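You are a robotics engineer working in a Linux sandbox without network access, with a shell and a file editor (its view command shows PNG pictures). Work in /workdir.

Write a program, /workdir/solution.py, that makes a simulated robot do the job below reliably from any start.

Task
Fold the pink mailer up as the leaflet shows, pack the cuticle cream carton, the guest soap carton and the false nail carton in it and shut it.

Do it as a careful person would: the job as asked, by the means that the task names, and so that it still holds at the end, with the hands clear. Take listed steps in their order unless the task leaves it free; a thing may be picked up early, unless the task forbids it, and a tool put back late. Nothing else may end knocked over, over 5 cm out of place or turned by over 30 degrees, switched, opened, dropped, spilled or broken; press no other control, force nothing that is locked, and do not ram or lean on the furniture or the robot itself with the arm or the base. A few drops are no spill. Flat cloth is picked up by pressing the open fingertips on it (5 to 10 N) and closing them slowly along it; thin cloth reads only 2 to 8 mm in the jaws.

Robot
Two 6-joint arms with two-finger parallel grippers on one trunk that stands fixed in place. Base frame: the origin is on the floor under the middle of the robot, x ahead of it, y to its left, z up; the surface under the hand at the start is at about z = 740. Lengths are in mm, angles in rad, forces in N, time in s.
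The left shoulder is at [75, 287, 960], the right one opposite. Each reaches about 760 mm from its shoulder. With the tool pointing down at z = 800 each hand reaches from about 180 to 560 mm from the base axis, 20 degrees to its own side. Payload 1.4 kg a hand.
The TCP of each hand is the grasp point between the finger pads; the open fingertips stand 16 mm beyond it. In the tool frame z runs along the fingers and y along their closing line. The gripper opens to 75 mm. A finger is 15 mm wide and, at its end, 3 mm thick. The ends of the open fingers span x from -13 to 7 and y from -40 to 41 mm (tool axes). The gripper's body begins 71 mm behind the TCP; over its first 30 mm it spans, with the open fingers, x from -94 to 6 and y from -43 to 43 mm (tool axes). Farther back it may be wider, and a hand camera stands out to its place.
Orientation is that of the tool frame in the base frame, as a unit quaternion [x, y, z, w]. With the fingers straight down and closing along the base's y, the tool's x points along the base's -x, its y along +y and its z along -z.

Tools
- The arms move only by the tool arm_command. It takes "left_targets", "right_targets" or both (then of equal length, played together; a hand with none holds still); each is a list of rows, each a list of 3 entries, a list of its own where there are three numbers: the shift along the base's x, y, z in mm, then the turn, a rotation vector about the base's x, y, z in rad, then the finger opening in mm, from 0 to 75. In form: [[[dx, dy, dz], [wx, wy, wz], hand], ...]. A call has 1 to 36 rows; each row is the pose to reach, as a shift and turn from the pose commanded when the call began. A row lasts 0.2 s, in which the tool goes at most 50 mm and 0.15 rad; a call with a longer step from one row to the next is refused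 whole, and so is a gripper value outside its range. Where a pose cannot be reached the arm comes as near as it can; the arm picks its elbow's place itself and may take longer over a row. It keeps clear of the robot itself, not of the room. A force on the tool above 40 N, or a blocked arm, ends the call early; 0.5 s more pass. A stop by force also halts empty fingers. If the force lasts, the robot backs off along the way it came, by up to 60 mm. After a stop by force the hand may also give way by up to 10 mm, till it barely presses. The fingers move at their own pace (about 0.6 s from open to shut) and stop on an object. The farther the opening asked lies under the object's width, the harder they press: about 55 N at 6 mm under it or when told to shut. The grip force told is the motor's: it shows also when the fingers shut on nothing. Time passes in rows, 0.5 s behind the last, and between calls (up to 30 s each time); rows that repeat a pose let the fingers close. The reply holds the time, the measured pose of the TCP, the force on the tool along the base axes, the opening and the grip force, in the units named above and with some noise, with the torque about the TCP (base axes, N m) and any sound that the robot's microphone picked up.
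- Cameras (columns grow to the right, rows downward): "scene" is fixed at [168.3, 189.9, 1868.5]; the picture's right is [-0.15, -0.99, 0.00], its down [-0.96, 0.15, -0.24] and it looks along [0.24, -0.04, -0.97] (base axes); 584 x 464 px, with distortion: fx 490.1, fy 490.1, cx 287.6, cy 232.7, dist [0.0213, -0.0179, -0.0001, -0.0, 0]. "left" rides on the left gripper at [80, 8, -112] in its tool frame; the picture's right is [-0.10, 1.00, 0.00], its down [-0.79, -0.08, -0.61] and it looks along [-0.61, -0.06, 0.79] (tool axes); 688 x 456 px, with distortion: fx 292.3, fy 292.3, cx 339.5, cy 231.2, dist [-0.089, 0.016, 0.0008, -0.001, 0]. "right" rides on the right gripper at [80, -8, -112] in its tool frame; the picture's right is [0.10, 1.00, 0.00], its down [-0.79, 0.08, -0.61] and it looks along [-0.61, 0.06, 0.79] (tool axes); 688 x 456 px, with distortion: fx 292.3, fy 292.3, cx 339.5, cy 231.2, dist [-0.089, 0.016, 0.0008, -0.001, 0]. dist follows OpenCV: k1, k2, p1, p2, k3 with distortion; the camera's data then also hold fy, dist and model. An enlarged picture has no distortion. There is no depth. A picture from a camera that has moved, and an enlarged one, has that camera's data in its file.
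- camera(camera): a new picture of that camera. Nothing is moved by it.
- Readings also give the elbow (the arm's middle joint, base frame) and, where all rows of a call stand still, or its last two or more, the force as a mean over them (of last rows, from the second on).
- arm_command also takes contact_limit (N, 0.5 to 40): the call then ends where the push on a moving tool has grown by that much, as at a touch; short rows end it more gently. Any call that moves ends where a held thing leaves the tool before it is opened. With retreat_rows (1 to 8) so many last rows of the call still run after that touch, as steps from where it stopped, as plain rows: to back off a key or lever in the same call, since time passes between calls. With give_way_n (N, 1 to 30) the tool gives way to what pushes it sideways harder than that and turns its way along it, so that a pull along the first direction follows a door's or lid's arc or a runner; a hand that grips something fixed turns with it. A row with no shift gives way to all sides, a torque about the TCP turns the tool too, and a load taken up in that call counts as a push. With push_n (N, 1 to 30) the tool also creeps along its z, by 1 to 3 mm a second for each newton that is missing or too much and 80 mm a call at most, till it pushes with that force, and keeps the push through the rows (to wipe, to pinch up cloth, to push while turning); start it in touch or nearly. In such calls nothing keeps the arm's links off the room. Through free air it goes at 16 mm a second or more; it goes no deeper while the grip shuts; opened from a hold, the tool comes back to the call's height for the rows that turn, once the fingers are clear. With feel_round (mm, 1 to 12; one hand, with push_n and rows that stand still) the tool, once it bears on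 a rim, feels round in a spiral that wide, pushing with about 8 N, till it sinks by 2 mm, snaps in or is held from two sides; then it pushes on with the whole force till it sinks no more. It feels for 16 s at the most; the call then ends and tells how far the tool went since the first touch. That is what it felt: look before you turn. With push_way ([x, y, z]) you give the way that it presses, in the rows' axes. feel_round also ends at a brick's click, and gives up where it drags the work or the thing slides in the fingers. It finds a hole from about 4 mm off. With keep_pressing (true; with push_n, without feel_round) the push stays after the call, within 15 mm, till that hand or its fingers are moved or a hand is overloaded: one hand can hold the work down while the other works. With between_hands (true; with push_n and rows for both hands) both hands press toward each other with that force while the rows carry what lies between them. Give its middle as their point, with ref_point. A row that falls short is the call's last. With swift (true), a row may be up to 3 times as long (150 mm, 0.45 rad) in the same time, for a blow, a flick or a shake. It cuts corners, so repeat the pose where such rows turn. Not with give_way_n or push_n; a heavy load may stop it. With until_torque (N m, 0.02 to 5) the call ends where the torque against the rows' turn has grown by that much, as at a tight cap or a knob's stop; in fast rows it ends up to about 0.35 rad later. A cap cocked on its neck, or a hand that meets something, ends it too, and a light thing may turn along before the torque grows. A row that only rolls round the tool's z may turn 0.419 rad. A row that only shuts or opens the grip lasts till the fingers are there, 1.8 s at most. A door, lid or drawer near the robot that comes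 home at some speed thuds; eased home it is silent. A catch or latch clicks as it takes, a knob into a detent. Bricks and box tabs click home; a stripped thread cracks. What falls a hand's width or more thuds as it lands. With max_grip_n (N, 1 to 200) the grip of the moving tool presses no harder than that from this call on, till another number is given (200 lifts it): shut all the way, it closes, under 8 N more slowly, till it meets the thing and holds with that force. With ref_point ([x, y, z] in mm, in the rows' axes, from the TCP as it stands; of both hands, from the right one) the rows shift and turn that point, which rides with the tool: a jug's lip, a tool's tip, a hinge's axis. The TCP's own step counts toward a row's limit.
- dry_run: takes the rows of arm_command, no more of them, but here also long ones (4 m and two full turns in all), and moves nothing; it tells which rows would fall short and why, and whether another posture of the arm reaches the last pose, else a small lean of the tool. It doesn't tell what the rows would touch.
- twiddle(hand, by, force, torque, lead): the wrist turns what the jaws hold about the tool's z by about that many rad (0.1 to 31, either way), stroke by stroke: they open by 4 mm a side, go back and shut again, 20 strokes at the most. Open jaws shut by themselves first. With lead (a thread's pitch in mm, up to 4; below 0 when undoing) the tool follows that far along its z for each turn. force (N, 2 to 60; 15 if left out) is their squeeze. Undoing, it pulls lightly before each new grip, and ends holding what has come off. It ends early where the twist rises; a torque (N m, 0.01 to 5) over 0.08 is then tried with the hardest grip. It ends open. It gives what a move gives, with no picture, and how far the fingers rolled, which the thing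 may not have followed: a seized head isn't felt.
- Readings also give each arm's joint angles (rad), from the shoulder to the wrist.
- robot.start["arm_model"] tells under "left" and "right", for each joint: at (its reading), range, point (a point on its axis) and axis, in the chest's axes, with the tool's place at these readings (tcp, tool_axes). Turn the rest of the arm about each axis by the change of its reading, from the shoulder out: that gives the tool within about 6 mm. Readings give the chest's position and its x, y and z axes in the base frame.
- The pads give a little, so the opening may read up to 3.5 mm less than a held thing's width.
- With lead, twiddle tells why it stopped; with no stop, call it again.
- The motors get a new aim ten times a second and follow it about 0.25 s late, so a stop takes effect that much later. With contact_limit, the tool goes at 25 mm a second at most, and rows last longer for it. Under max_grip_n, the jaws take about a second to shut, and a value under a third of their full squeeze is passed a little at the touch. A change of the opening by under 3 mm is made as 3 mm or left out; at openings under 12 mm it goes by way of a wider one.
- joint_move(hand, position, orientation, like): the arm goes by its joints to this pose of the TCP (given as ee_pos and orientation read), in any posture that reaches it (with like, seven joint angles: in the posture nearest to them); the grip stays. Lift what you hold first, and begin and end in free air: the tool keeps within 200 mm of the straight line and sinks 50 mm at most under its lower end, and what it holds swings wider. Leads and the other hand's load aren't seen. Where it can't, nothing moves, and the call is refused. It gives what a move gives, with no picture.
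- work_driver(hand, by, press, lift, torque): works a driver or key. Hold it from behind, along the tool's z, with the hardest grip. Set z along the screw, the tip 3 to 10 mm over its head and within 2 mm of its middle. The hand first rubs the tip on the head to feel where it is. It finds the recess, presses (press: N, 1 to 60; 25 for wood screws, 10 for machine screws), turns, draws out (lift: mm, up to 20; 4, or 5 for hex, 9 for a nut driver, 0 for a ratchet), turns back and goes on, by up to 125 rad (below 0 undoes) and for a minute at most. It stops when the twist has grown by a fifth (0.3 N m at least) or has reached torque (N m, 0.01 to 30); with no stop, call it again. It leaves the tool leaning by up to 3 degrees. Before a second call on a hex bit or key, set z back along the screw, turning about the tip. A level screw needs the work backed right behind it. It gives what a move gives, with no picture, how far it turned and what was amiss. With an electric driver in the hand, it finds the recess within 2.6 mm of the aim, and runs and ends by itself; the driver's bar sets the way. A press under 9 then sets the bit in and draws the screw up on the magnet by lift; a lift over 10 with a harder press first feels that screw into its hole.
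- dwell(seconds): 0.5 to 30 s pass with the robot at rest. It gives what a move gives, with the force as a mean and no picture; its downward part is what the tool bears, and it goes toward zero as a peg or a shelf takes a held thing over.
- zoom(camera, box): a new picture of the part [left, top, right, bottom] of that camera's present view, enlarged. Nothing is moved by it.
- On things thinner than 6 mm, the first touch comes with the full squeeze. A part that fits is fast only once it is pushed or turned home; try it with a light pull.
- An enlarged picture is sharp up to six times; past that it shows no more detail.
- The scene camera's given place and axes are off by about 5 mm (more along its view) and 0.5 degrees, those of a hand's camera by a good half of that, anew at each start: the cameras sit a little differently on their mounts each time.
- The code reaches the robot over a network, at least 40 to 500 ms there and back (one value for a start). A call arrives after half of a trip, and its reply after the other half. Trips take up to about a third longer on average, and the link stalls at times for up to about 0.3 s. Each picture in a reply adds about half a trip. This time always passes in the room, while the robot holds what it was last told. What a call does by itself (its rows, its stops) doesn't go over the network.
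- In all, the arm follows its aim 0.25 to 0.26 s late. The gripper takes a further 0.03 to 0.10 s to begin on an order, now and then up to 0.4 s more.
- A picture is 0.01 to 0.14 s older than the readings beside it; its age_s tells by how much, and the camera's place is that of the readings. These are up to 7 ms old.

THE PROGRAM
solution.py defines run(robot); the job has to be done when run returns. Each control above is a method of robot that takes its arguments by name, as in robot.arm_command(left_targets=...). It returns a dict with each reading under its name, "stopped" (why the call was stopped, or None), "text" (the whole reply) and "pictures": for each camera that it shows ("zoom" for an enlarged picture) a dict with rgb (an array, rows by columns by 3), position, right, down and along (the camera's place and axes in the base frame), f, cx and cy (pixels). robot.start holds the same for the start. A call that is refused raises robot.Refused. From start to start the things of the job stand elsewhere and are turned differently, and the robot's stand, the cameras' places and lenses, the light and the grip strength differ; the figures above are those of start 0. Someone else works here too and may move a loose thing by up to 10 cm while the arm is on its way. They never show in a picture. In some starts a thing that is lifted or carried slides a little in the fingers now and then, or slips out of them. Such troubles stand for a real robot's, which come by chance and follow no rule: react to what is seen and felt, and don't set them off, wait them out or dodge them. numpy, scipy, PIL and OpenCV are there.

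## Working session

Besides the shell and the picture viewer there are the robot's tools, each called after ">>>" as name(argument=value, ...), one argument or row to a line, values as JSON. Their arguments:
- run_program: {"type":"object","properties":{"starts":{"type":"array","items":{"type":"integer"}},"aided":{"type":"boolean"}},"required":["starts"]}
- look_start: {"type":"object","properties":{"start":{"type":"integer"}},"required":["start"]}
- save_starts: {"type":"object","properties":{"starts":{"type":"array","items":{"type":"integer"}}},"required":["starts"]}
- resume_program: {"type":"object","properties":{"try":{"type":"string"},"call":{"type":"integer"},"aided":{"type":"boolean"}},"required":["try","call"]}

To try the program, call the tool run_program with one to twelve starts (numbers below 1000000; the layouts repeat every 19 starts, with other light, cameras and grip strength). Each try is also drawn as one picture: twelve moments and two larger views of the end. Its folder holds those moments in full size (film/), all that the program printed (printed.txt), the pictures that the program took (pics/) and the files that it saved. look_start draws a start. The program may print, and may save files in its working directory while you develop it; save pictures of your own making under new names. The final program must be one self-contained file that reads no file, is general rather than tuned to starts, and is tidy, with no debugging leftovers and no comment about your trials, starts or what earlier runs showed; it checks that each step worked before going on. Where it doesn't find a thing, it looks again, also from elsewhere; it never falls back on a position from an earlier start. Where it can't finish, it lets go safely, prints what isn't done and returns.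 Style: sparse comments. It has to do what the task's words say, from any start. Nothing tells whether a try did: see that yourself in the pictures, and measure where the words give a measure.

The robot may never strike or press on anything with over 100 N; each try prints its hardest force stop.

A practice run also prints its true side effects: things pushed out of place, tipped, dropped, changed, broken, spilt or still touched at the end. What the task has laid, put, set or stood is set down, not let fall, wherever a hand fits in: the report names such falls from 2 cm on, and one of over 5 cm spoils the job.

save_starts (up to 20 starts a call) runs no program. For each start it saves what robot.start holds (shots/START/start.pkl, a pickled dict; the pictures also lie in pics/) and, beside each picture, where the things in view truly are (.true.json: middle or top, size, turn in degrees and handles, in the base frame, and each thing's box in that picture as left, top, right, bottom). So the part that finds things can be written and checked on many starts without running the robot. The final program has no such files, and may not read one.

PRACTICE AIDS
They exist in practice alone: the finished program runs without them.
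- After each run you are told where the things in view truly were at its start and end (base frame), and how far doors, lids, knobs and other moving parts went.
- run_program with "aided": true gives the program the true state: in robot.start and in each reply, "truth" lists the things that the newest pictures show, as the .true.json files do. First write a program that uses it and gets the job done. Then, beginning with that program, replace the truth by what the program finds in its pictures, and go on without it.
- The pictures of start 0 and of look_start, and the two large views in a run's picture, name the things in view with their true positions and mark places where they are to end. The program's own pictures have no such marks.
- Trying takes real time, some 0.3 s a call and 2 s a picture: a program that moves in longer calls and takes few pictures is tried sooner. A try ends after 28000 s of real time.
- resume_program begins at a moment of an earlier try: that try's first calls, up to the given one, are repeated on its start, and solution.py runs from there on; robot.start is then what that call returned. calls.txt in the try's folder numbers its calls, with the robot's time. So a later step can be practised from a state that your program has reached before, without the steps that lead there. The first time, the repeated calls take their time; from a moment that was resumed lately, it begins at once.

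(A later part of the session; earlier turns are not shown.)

```bash
cd /workdir && ls dev tmp runs | head -150
```

```text
dev:
c0_base.py
c1_arm.py
c2_blank.py
c3_world.py
common.py
dbg.py
e1.py
e10.py
e11.py
e12.py
e13.py
e14.py
e15.py
e16.py
e17.py
e18.py
e19.py
e2.py
e20.py
e21.py
e22.py
e23.py
e24.py
e25.py
e26.py
e27.py
e3.py
e4.py
e5.py
e6.py
e7.py
e8.py
e9.py
harness.py
lg.sh
lib0.py
mk.sh
model.py
mont.py
ops.py
pv.sh
replay.py

runs:
002_start0
003_start0
004_start0
005_start0
006_start0
007_start0
008_start0
009_start0
010_start0
010_start16
011_start0
012_start0
013_start0
014_start0
015_start0
016_start0
017_start0
018_start0
019_start0
020_start0
021_start0
022_start0
023_start0
024_start0
025_start0
026_start0
027_start0
028_start0
029_start0
030_start0
031_start0
032_start0
033_start0
034_start0
035_start0
036_start0
037_start0
038_start0
039_start0
040_start0
041_start0
042_start0
043_start0
044_start0
045_start0
046_start0
047_start0
048_start0
049_start0
050_start0
051_start0
052_start0
053_start0
054_start0
055_start0
056_start0
057_start0
058_start0
059_start0
060_start0
061_start0

tmp:
a.png
a0.png
a1.png
a2.png
a3.png
a4.png
b0.png
b1.png
b2.png
b3.png
b4.png
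bearL050.png
bearL140.png
bearLz.png
c0.png
c1.png
c2.png
c3.png
c4.png
cal.pkl
cal.py
cal2.py
chk.py
clear.py
d0.png
d1.png
d2.png
d3.png
dry.py
dry2.py
dry3.py
dry4.py
dryS.pkl
e.png
fearL050.png
fearL140.png
fearLz.png
fr.py
geo.py
k1.py
load.py
log.txt
```

```bash
cd /workdir && cat dev/ops.py && cat dev/e27.py
```

```text
class Arc:
    """The circle that a panel's edge follows about a level hinge."""
    def __init__(self, w, hinge, out, radius, moment):
        self.pivot, self.out, self.radius, self.moment = w.point(*hinge, BOARD / 2), w.along(*out), radius, moment
    def way(self, angle):
        return self.out * np.cos(np.radians(angle)) + UP * np.sin(np.radians(angle))
    def at(self, angle):
        return self.pivot + self.radius * self.way(angle)
    def push(self, angle, share, inward=0.0):
        return self.way(angle + 90) * self.moment / self.radius * np.clip(share, 0, 1) - self.way(angle) * inward
    def hand(self, side, lean, roll=0):
        """Closing along the arc's plane, finger `side` outermost, the tips swung inward by lean."""
        return rv(np.cross(UP, self.out) * np.radians(lean)) @ hand(bearing(self.out) - 90 * side, roll)
def rest(top): return max(0, 0.55 * (top - 10))
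def hold(w, arm, x, y, R, newtons=16, grip=0):
    A = w.arms
    if arm.goal.force[2] < -1: letgo(w, arm, UP * 45)
    pose = Pose(w.point(x, y, BOARD), R, grip).resting()
    go(w, arm, pose.but(UP * 45)); h = A.land(arm, pose, newtons); show(w, 'hold %.1f' % h, arm)
def letgo(w, arm, shift):
    w.arms.release(arm, shift); arm.let_rest(); arm.goal = arm.now()
def sweep(w, arm, arc, side, start, top, leans, grips, depth=20, end=None, name="s", roll=0, gap=6):
    A = w.arms
    def pose(a, share):
        lean = np.interp(a, *leans)
        tip = arc.at(a) - depth * arc.way(max(90 - lean, a)) - arc.way(a + 90) * BOARD / 2
        return Pose(tip, arc.hand(side, lean, roll), np.interp(a, *grips), side, arc.push(a, share, share * np.interp(a, (30, 70), (0.8, 0)) * arc.moment / arc.radius))
    p0 = pose(start, 0).but(arc.out * gap, force=(0, 0, 0))
    go(w, arm, arm.leaned(p0.but(UP * 50))); A.move({arm: [p0]}); A.settle(arm)
    A.move({arm: [pose(start, 0.5)] * 3}, 6); see(w, arm.name, name + '0')
    for k, (a0, a1) in enumerate(((start, (start + top) / 2), ((start + top) / 2, top))):
        A.move({arm: [pose(a, min(1, 0.5 + (a - start) / 40)) for a in np.linspace(a0, a1, 15)]}, 12)
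        show(w, 'swept', arm); see(w, arm.name, name + str(k + 1))
    tell(w, name + '3')
    if end is False: return
    end = rest(top) - 8 if end is None else end
    A.move({arm: [pose(a, (a - end) / (top - end)) for a in np.linspace(top, end, 12)]}, 20)
    letgo(w, arm, arc.out * 6 + UP * (depth + 15)); tell(w, name + '4')
def true(name): return TRUTH[{v: k for k, v in SHORT.items()}[name]]['now']
def peel(w, arm, arc, side, tops=(20, 36), inset=6, squeeze=10, roll=0):
    A = w.arms
    def pose(a, grip, squeeze=0):
        return Pose(base, rv(np.cross(arc.out, UP) * np.radians(a)) @ arc.hand(side, 3, roll), grip, -side, -UP * 15, squeeze).resting()
    base = arc.pivot - arc.out * inset + UP * BOARD / 2
    on = pose(0, 75).but(force=(0, 0, 0))
    go(w, arm, on.but(UP * 40)); print('land', A.land(arm, on, 15)); show(w, 'landed', arm)
    base = base + arm.goal.tip - on.tip
    push = dict(push_n=20, push_way=[0, 0, -1]); span = arc.radius + inset
    for top in tops:
        A.move({arm: [pose(0, span, 20)] * 7}, max_grip_n=squeeze, **push); show(w, 'shut', arm)
        A.move({arm: [pose(top, span, 20)]}, 6, **push); show(w, 'peeled', arm); see(w, arm.name, 'peel%d' % top)
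        A.move({arm: [pose(top / 2, span, 20), pose(top / 3, 75), pose(top / 3, 75), pose(0, 75)]}, 8, **push)
    letgo(w, arm, UP * 40); see(w, arm.name)
def poke(w, arm, wall, s, hand_, lean=80, top=140, start=-14, high=12):
    A = w.arms
    ear = wall[0] + 'ear' + 'LR'[s < 0]; x = (51.5 + high) * (1 if wall == 'back' else -1)
    def pose(e, share):
        at = lambda z: w.on(ear, x, s * 124, z, **{wall: lean, ear: e})
        return Pose(at(-7.5), hand_(e), 0, 0, (at(1) - at(0)) * 2 * share)
    p0 = pose(start, 0); out = w.along(0, s * 40, 0)
    go(w, arm, arm.leaned(p0.but(out * 1.5 + UP * 30))); A.move({arm: [p0.but(out), p0]}, 15); A.settle(arm)
    for a0, a1 in ((start, 50), (50, top)):
        A.move({arm: [pose(e, np.clip((e - start - 14) / 14, 0, 1)) for e in np.linspace(a0, a1, 10)]}, 8); show(w, ear, arm); see(w, arm.name, f'{ear}{a1:03}')
    A.move({arm: [pose(e, np.clip((e - 75) / 65, 0, 1)) for e in np.linspace(top, 65, 6)] + [pose(65, 0).but(out * 1.5)]}, 15); tell(w, ear + 'z', 150)
def sync(w, name=None):
    f = zoomat(w, w.point(30, 0, 40), 230, name); print('   SYNC', angles(f))
    m = TRUTH['pink mailer']; w.place[:] = *m['centre'][:2], m['yaw'] + 90
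    for n in f:
        if n in SHORT: w.angles[BLANK.index[SHORT[n]]] = TRUTH[n]['now']
def way(a): return vec(np.cos(np.radians(a)), np.sin(np.radians(a)))
def fold(outer, top, inner, r): return vec(88.3, BOARD / 2) + 63.1 * way(outer) + 6.6 * way(outer + top) + r * way(outer + top + inner)
def side_pose(w, s, at, lean, grip, finger, f=(0, 0), x=-18, ahead=22):
    R = rv(w.along(-s, 0) * np.radians(lean)) @ w.hand(0, ahead + 0.6 * max(0, lean - 28))
    return Pose(w.point(x, s * at[0], at[1]), R, grip, finger * s, w.along(0, s * f[0], f[1]))
def roll(w, arm, s, start):
    A = w.arms
    def pose(outer, top, inner, push, chord=0, lean=None, grip=None):
        a = outer + top + inner; lean = np.interp(a, (10, 80, 150), (32, 22, 30)) if lean is None else lean; along = max(90 - lean, a)
        tip = fold(outer, top, inner, 60.4) - np.interp(a, (20, 90), (7, 13)) * way(along) - way(a + 90) * BOARD / 2
        return side_pose(w, s, tip, lean, np.interp(a, (30, 70, 120), (50, 28, 16)) if grip is None else grip, 1, push * way(a + 90) - chord * way(outer + 4))
    on = pose(0, 0, start, 0); on.tip[2] = TABLE; on = on.resting().but(w.along(0, s * 10))
    go(w, arm, on.but(UP * 40)); h = A.land(arm, on, 4); print('land', h); low = arm.goal.tip[2] + 1
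    A.move({arm: [on.but(tip=(*on.tip[:2], low))]}); A.settle(arm)
    first = pose(0, 0, start, 0, 2.5); first.tip[2] = low; dz = UP * (low - on.tip[2] - 1)
    A.move({arm: [first] * 3}, 5); show(w, 'in', arm); see(w, arm.name, 'p0')
    A.move({arm: [pose(a, a / 12, start + a / 12, min(1.3, a / 12), np.interp(a, (15, 45), (2.5, 0))).but(dz) for a in np.linspace(2, 88, 16)]}, 9); show(w, 'raised', arm); see(w, arm.name, 'p1')
    def tip(top, inner, lean, grip, r=48, f=(-1.5, -2.5)): return side_pose(w, s, fold(90, top, inner, r) - way(180 + top + inner) * 2.5, lean, grip, -1, f)
    def astride(z, grip, y=89.7, down=2.5): return side_pose(w, s, (y, z), 0, grip, 1, (-2.5, -down))
    parts = [[pose(90, t, 20 + t / 8, 2.7, 0) for t in np.linspace(10, 48, 6)],
             [pose(90, 50, 26, 2.7, 0, 30, g) for g in (12, 8, 4, 0, 0, 0)],
             [tip(50, 26, 10, 0)] + [tip(50, 26, 4, g) for g in np.linspace(6, 66, 11)] + [tip(50, 26, 4, 66)] * 2,
             [tip(62, 30, 2, 66), tip(74, 32, 0, 64)], [astride(44, 54, 92), astride(36, 47)], [astride(29, 39), astride(24, 31), astride(20, 24)],
             [astride(18, 19), astride(17, 15), astride(16, 15), astride(15, 15)]]
    for i, part in enumerate(parts):
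        ok = A.move({arm: part}, 7, max_grip_n=30); show(w, 'roll', arm); sound(A); see(w, arm.name, 'r%d' % i)
        if not ok: return
    mid = arm.goal.but(tip=w.point(-18, s * 85, 14), finger=0, force=(0, 0, -2), squeeze=0)
    A.move({arm: [mid.but(grip=0)] * 7}, max_grip_n=15); show(w, 'pinch', arm); sound(A); see(w, arm.name, 'r7')
    A.move({arm: [mid.but(grip=30, squeeze=0)] * 4}); sound(A); see(w, arm.name, 'r8')
def sound(A):
    for l in A.reply['text'].split('\n'):
        if 'sound' in l.lower() or 'click' in l or 'heard' in l: print('SOUND', l)
def squash(w, L, arc, tops):
    A = w.arms
    def pose(a, n):
        tip = arc.at(a) - 11 * arc.way(a) - arc.way(a + 90) * BOARD / 2
        return Pose(tip, arc.hand(1, np.interp(a, (80, 140), (10, 20)), 0), 28, 1, arc.way(a + 90) * n)
    for a, n in tops:
        ok = A.move({L: [pose(a, n)]}, 4); show(w, 'p', L); see(w, 'left')
        if not ok: break
    A.move({L: [pose(b, 5 * max(0, b - 85) / 75) for b in np.linspace(a, 80, 12)]}, 12)
    letgo(w, L, UP * 50 + w.along(-8, 0))
def squash_back(w, L, start, tops, y=15):
    A = w.arms; arc = Arc(w, (51.5, y), (1, 0), 52, 300); R = w.hand(90, -10)
    def pose(a, n):
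        tip = arc.at(a) - arc.way(a + 90) * 4
        if a < 122:
            tip = arc.at(122) - arc.way(212) * 4; z = tip[2] - TABLE
            x = max(51.5 + (z + h) / np.tan(np.radians(a)) + half for h, half in ((0, 4), (89, 54), (160, 48)))
            tip = w.point(x, y, z)
        return Pose(tip, R, 0, 0, arc.way(a + 90) * n)
    p0 = pose(start - 4, 0)
    go(w, L, L.leaned(p0.but(w.along(-20, 170, 100)))); go(w, L, L.leaned(p0.but(w.along(0, 170, 0)))); A.move({L: [L.leaned(p0)]})
    A.move({L: [L.leaned(pose(a, np.interp(a, (start, 122), (0, 3)))) for a in np.linspace(start, 122, 10)]}, 12); show(w, 'up', L); see(w, 'left', 'c2')
    for a, n in tops:
        ok = A.move({L: [pose(a, n)]}, 4); show(w, 'p', L); see(w, 'left')
        if not ok: break
    tell(w, 'c3')
    A.move({L: [L.leaned(pose(b, 4 * max(0, b - 85) / 75)) for b in np.linspace(a, 78, 16)]}, 12)
    A.move({L: [L.leaned(L.goal.but(w.along(10, 0, 50))), L.leaned(L.goal.but(w.along(10, 180, 50))), L.leaned(L.goal.but(w.along(-40, 180, 80)))]})
def peel_front(w, A, L, R):
    go(w, R, R.leaned(Pose(w.point(60, -200, 120), w.hand(80, 30), 0)))
    peel(w, L, Arc(w, (-51.5, -45), (-1, 0), 62.1, 350), 1)
def beta(w, A, L, R):
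    hold(w, R, 97, -55, w.hand(100, 42, 0), 24)
    sweep(w, L, Arc(w, (51.5, -45), (-1, 0), 162, 380), 1, 6, 88, ((0, 60), (3, 10)), ((20, 50), (75, 14)), 11, 22, 'a')
    go(w, L, L.leaned(Pose(w.point(-60, 150, 180), w.hand(60), 75)))
    letgo(w, R, UP * 70)
    arc = Arc(w, (51.5, -60), (-1, 0), 55, 0)
    A.move({R: [Pose(arc.at(a), w.hand(90, 40), 0) for a in (70, 45, 30, 15, 8)]}, 12); letgo(w, R, UP * 40); sync(w)
def back1(w, A, L, R):
    hold(w, R, 0, -185, w.hand(90, 40, 0), 24, 75); sync(w)
    go(w, L, L.leaned(Pose(w.point(0, 60, 150), w.hand(60), 75)))
    sweep(w, L, Arc(w, (51.5, 100), (1, 0), 149, 280), -1, true('back'), 142, ((30, 90, 170), (0, 5, 5)), ((40, 80), (75, 30)), 20, None, 'b', gap=13)
    sync(w)
def back2(w, A, L, R):
    squash_back(w, L, true('back'), ((140, 8), (150, 14), (157, 18), (162, 20), (166, 20), (169, 20))); sync(w, 'c4')
def front(w, A, L, R):
    go(w, L, L.leaned(Pose(w.point(-60, 150, 150), w.hand(0), 75)))
    go(w, L, L.leaned(Pose(w.point(-80, 0, 150), w.hand(0), 75)))
    sweep(w, L, Arc(w, (-51.5, -55), (-1, 0), 62.1, 300), 1, true('front'), 142, ((20, 90, 170), (3, 12, 20)), ((30, 70), (75, 28)), 11, False, 'd')
    sync(w); squash(w, L, Arc(w, (-51.5, -55), (-1, 0), 62.1, 300), ((150, 8), (156, 12), (161, 14), (165, 14), (168, 14))); sync(w, 'e')
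def ears_left(w, A, L, R):
    go(w, L, L.leaned(Pose(w.point(-40, 220, 170), w.hand(90), 0)))
    letgo(w, R, UP * 30); A.move({R: [R.goal.but(grip=0)] * 3}); sync(w)
    go(w, R, Pose(w.point(-13, -185, 50), w.hand(90, 40)))
    hold(w, R, -13, -50, w.hand(90, 38, 0), 30); sync(w)
    poke(w, L, 'front', 1, lambda e: w.hand(90, -27), true('front') - 3, 145, true('fearR') - 16)
    sync(w); poke(w, L, 'back', 1, lambda e: w.hand(90, np.interp(e, (-20, 50), (-40, -33)), np.interp(e, (30, 110), (-3, -20))), true('back') - 3, 145, true('bearR') - 16, 20)
    A.move({L: [L.goal.but(w.along(0, 40, 60))]}); sync(w)
def raise_left(w, A, L, R):
    peel(w, L, Arc(w, (-20, 153), (0, 1), 65.4, 200), 1, (22, 31), 4, 7, 22); sync(w, 'z')
def roll_left(w, A, L, R):
    roll(w, L, 1, 7)
STAGES = prepare, peel_front, beta, back1, back2, front, ears_left, raise_left, roll_left
STATE = dict(ears_left=dict(front=92, back=91, fearL=-41, fearR=-41, bearL=-41, bearR=-41), raise_left=dict(front=88, back=88, fearL=78, bearL=78))
TOUCH = dict(ears_left='floor fearL bearL innerR outerR topR', raise_left='outerL topL innerL', roll_left='outerL topL innerL fearL bearL')
```

```bash
cd /workdir && cat dev/c0_base.py dev/c1_arm.py
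```

```text
import re

import cv2
import numpy as np
from scipy.spatial.transform import Rotation as Rot

TABLE = 740.0
BOARD = 2.8
UP = np.array([0.0, 0.0, 1.0])
DOWN = np.diag([-1.0, 1.0, -1.0])


class Failed(Exception):
    """A step that could not be done."""


def vec(*values):
    return np.array(values, float)


def rv(rotvec):
    return Rot.from_rotvec(rotvec).as_matrix()


def rz(degrees):
    return rv([0, 0, np.radians(degrees)])


def log(R):
    return Rot.from_matrix(R).as_rotvec()


def heading(degrees):
    return rz(degrees)[:, 0]


def bearing(v):
    return np.degrees(np.arctan2(v[1], v[0]))


def wrap(degrees):
    return (degrees + 180) % 360 - 180


def hand(facing=0.0, ahead=0.0, left=0.0):
    """A hand whose camera is opposite to `facing`, its fingertips swung ahead and to the left."""
    return rz(facing) @ rv([0, -np.radians(ahead), 0]) @ rv([np.radians(left), 0, 0]) @ DOWN


class Chain:
    """An arm's kinematics in closed form: a swivel, three pitch joints, a wrist swing and a roll."""

    def __init__(self, model, chest):
        joints = [0, 1, 3, 4, 5, 6]
        at, limits, point, axis = (np.array(model[k], float)[joints] for k in ('at', 'range', 'point', 'axis'))
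        point, tcp = point + chest, np.add(model['tcp'], chest)
        R = Rot.from_matrix(np.transpose(model['tool_axes'])).as_matrix()
        self.foot = point[0] * (1, 1, 0)
        swivel = bearing(axis[1]) - 90
        radial = heading(swivel)
        wrist = point[5] + axis[5] * ((point[4] - point[5]) @ axis[5])
        self.tool = (tcp - wrist) @ R
        wrist_angles = Rot.from_matrix(rz(-swivel) @ R @ DOWN).as_euler('YXZ')
        plane = [(p - self.foot) @ radial - 1j * p[2] for p in (*point[1:4], wrist)]
        self.shoulder, self.links = plane[0], np.diff(plane)
        self.links[2] *= np.exp(-1j * wrist_angles[0])
        self.bend = np.angle(self.links[1] / self.links[0])
        self.zero = vec(np.radians(swivel), 0, 0, *wrist_angles)
        sign = np.sign([axis[0, 2], 1, 1, 1, axis[4] @ radial, -axis[5] @ R[:, 2]])
        self.limits = np.sort(self.zero[:, None] + sign[:, None] * (limits - at[:, None]), axis=1)
        self.limits[2] = 0.3 - self.bend, 2.98 - at[2]

    def fk(self, q):
        """Tool position and rotation, and a point on and the direction of each joint axis."""
        pitch = np.cumsum(q[1:4])
        plane = self.shoulder + np.cumsum([0, *(self.links * np.exp(1j * pitch))])
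        swivel = rz(np.degrees(q[0]))
        points = self.foot + np.outer(plane.real, swivel[:, 0]) - np.outer(plane.imag, UP)
        R = swivel @ Rot.from_euler('YXZ', [pitch[2], q[4], q[5]]).as_matrix() @ DOWN
        swing = swivel[:, 0] * np.cos(pitch[2]) - UP * np.sin(pitch[2])
        axes = np.array([UP, *[swivel[:, 1]] * 3, swing, -R[:, 2]])
        return points[3] + R @ self.tool, R, np.array([self.foot, *points, points[3]]), axes

    def ik(self, p, R):
        wrist = p - R @ self.tool - self.foot
        swivel = bearing(wrist)
        pitch, swing, roll = Rot.from_matrix(rz(-swivel) @ R @ DOWN).as_euler('YXZ')
        span = np.hypot(*wrist[:2]) - 1j * wrist[2] - self.shoulder - self.links[2] * np.exp(1j * pitch)
        a, b = abs(self.links[:2])
        elbow = np.arccos(np.clip((abs(span) ** 2 - a * a - b * b) / (2 * a * b), -1, 1)) - self.bend
        upper = np.angle(span / (self.links[0] + self.links[1] * np.exp(1j * elbow)))
        return vec(np.radians(swivel), upper, elbow, pitch - upper - elbow, swing, roll)

    def slack(self, q):
        return min((q - self.limits[:, 0]).min(), (self.limits[:, 1] - q).min())


class Pose:
    """Where a fingertip is to be: finger 0 is the middle, +1 and -1 the pads on either side."""

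    def __init__(self, tip, R, grip=0.0, finger=0, force=(0, 0, 0), squeeze=0.0):
        self.tip, self.R, self.grip, self.finger = np.array(tip, float), R, grip, finger
        self.force, self.squeeze = np.array(force, float), squeeze

    @property
    def offset(self):
        return vec(0, self.finger * self.grip / 2, 18)

    @property
    def tcp(self):
        return self.tip - self.R @ self.offset

    def resting(self):
        """Raised so that the fingertip's lowest corner is at the height given for the tip."""
        sides = [self.finger * 3, 0] if self.finger else [-3 - self.grip / 2, 3 + self.grip / 2]
        return self.but(-UP * min(self.R[2] @ (x, y, 0) for x in (-4, 6) for y in sides))

    def but(self, shift=(0, 0, 0), **changes):
        return Pose(**{**vars(self), 'tip': self.tip + shift, **changes})

    def toward(self, other, share):
        def mix(a, b):
            return a + (b - a) * share
        return Pose(mix(self.tip, other.tip), rv(log(other.R @ self.R.T) * share) @ self.R,
                    mix(self.grip, other.grip), mix(self.finger, other.finger), mix(self.force, other.force),
                    other.squeeze)


class Arm:
    """One arm with the errors of its readings: joint zeros, sag, the base's place and the camera's."""

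    GIVE = 1e-3 / vec(330, 330, 330, 17, 11.5, 11.5)
    FLEX = 1e-3 / 1100
    FRICTION = np.radians([0.12, 0.15, 0.15, 0.33, 0.33, 0.4])
    PLAY = np.radians(0.08)
    SPREAD = np.r_[np.radians([1, 1, 1, 2.5, 1.5, 2.5]), [1e-5] * 2, np.radians([0.8] * 3), [8] * 3,
                   np.radians([0.4] * 3), [2.5] * 3]

    def __init__(self, name, start):
        self.name = name
        self.chain = Chain(start['arm_model'][name], vec(*start['chest position']).round(-1))
        self.error = np.zeros(len(self.SPREAD))
        self.lead = np.zeros(6)
        self.read(start)
        self.let_rest()
        self.goal = self.now(Pose(UP, DOWN, self.opening))

    def read(self, reply):
        self.p = vec(*reply[self.name + '_ee_pos'])
        self.R = Rot.from_quat(reply[self.name + '_orientation']).as_matrix()
        self.opening = reply[self.name + '_opening']
        self.felt = vec(*reply[self.name + '_contact_force'])
        self.q = self.chain.ik(self.p, self.R)

    def let_rest(self):
        """With nothing touched, the reading tells what the motors were last told."""
        self.told = self.chain.fk(self.q + self.lead)[:2]

    def levers(self, q):
        p, _, points, _ = self.chain.fk(q)
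        return (p - points[1:3]) @ heading(np.degrees(q[0])) - 300

    def true(self, q):
        q = q + self.error[:6] + self.PLAY * -self.lead / self.FRICTION
        q[1:3] += self.error[6:8] * self.levers(q)
        p, R = self.chain.fk(q)[:2]
        base, pivot = rv(self.error[8:11]), self.chain.foot + UP * 900
        return base @ (p - pivot) + pivot + self.error[11:14], base @ R

    def twists(self, eye, eye_axes):
        """How each error turns and shifts the hand's camera."""
        _, _, points, axes = self.chain.fk(self.q)
        turn = np.r_[axes, axes[1:3] * self.levers(self.q)[:, None], np.eye(3), np.zeros((3, 3)),
                     eye_axes.T, np.zeros((3, 3))]
        about = np.r_[points, points[1:3], [self.chain.foot + UP * 900] * 6, [eye] * 6]
        shift = np.cross(about, turn)
        shift[11:14], shift[17:20] = np.eye(3), eye_axes.T
        return np.c_[turn, shift]

    def eye(self, p, R):
        """The true place of the camera that is read at p, R."""
        tcp, tool = self.true(self.q)
        fix = tool @ self.R.T
        return tcp + fix @ (p - self.p + R @ self.error[17:20]), fix @ R @ rv(self.error[14:17])

    def now(self, like=None):
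        """The true present pose, told by the same fingertip as the goal."""
        like = like or self.goal
        p, R = self.true(self.q - self.FLEX * self.torque(self.q, like))
        return like.but(tip=p + R @ like.offset, R=R, force=(0, 0, 0))

    def torque(self, q, pose):
        p, R, points, axes = self.chain.fk(q)
        return np.cross(axes, p + R @ pose.offset - points) @ pose.force

    def joints(self, pose):
        p, R = pose.tcp, pose.R
        for _ in range(3):
            q = self.chain.ik(p, R)
            true_p, true_R = self.true(q)
            p, R = p + pose.tcp - true_p, pose.R @ true_R.T @ R
        return self.chain.ik(p, R)

    def reaches(self, *poses, slack=0.03):
        return all(self.chain.slack(self.joints(pose)) > slack for pose in poses)

    def leaned(self, pose):
        """The pose with the fingers swung outward as far as it takes to reach it."""
        axis = np.cross(heading(bearing(pose.tip - self.chain.foot)), UP)
        for lean in range(0, 65, 4):
            tried = pose.but(R=rv(axis * np.radians(lean)) @ pose.R)
            if self.reaches(tried, slack=0.06):
                return tried
        return pose

    def rows(self, poses):
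        """Rows that lead the soft joints through the poses, ahead by their friction and the force."""
        out = []
        (p0, R0), before = self.told, self.joints(self.goal)
        for pose in poses:
            q = self.joints(pose)
            self.lead = np.clip(self.lead + 3 * (q - before), -self.FRICTION, self.FRICTION)
            before = q
            p, R = self.told = self.chain.fk(q + self.lead + (self.GIVE + self.FLEX) * self.torque(q, pose))[:2]
            out.append([(p - p0).tolist(), log(R @ R0.T).tolist(), float(np.clip(pose.grip - pose.squeeze, 0, 75))])
        self.goal = poses[-1]
        return out


class Arms:
    """Both arms, moved in true coordinates."""

    def __init__(self, robot):
        self.robot = robot
        self.left, self.right = Arm('left', robot.start), Arm('right', robot.start)

    def call(self, control, **arguments):
        reply = self.reply = getattr(self.robot, control)(**arguments)
        if 'left_ee_pos' in reply:
            self.left.read(reply)
            self.right.read(reply)
        return reply

    def move(self, paths, speed=35.0, **options):
        """Plays {arm: poses}, speed in mm a row; False if the robot cut it short."""
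        steps = {}
        for arm, path in paths.items():
            steps[arm], at = [], arm.goal
            for pose in path:
                n = int(np.ceil(max(np.linalg.norm(pose.tcp - at.tcp) / speed,
                                    np.linalg.norm(log(pose.R @ at.R.T)) / min(0.11, 0.015 * speed),
                                    np.linalg.norm(pose.force - at.force) / 3, 0.5)))
                steps[arm] += [at.toward(pose, (i + 1) / n) for i in range(n)]
                at = pose
            if not arm.reaches(*steps[arm], slack=0):
                raise Failed(f'the {arm.name} hand cannot reach {pose.tip.round()}')
        count = max(map(len, steps.values()))
        first = 0
        while first < count:
            rows = range(first, min(count, first + 36))
            targets = {arm.name + '_targets': arm.rows([poses[min(i, len(poses) - 1)] for i in rows])
                       for arm, poses in steps.items()}
            reply = self.call('arm_command', **targets, **options)
            stop, first = reply['stopped'] or '', rows[-1] + 1
            if stop or 'out of reach' in reply['text']:
                print('CUT', stop, [l for l in reply['text'].split('\n') if 'reach' in l])
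                for arm in steps:
                    arm.told, arm.goal = (arm.p, arm.R), arm.now()
                if 'left the tool' not in stop:
                    return False
                first = min(rows[0] + int(re.search(r'row (\d+)', stop)[1]), count - 1)
        return True

    def swing(self, goals):
        """Takes the hands to their goals by turning each joint evenly."""
        paths = {}
        for arm, goal in goals.items():
            a, b = arm.joints(arm.goal), arm.joints(goal)
            between = np.linspace(a, b, int(abs(b - a).max() / 0.09) + 2)[1:-1]
            paths[arm] = [goal.but(tip=p + R @ goal.offset, R=R) for p, R in map(arm.true, between)] + [goal]
        return self.move(paths, 45)

    def settle(self, arm, within=1.0):
        """Brings a hand that touches nothing onto its goal."""
        for _ in range(3):
            self.move({arm: [arm.goal] * 2})
            if not within < np.linalg.norm(arm.now().tip - arm.goal.tip) < 15:
                break
            arm.told = arm.chain.fk(arm.chain.ik(*arm.told) - 0.7 * (arm.joints(arm.goal) - arm.q))[:2]

    def press(self, arm, pose, newtons=7):
        """Sets the fingertips down where the pose says and presses; gives the height they found."""
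        self.move({arm: [pose.but(UP * 10)]})
        self.settle(arm)
        self.move({arm: [pose.but(UP * 2), pose.but(force=-UP * 7)]}, 6)
        for _ in range(4):
            sink = arm.now().tip[2] - arm.goal.tip[2] if arm.felt[2] > 5 else -2.5
            if abs(sink) < 1.2:
                break
            self.move({arm: [arm.goal.but(UP * sink)]})
        if newtons != 7:
            self.move({arm: [arm.goal.but(force=-UP * newtons)]})
        return arm.now().tip[2] - pose.tip[2]

    def land(self, arm, pose, newtons):
        """Sets the fingertips down where the pose says and presses; gives the height they found."""
        self.move({arm: [pose.but(UP * 8)]})
        self.settle(arm)
        free = arm.felt[2]
        self.move({arm: [pose.but(UP * 2), pose]}, 3)
        for _ in range(8):
            if arm.felt[2] > max(free, 0) + 5:
                break
            self.move({arm: [arm.goal.but(-UP * 1.5)]})
        else:
            raise Failed(f'the {arm.name} hand finds nothing to press on')
        tip = arm.now(pose.but(force=-UP * arm.felt[2])).tip
        self.move({arm: [pose.but(tip=tip, force=-UP * newtons)]})
        return tip[2] - pose.tip[2]

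    def release(self, arm, shift):
        at = arm.now()
        self.move({arm: [at, arm.leaned(at.but(shift))]}, 20)

    def insist(self, arm, way):
        """Pushes on along a way until the fingertip has got as far as its goal."""
        target = arm.goal.tip
        for _ in range(4):
            short = (target - arm.now().tip) @ way
            if short < 0.7 or (arm.goal.tip - target) @ way > 20:
                break
            self.move({arm: [arm.goal.but(way * min(short, 8))]})
        return short
```

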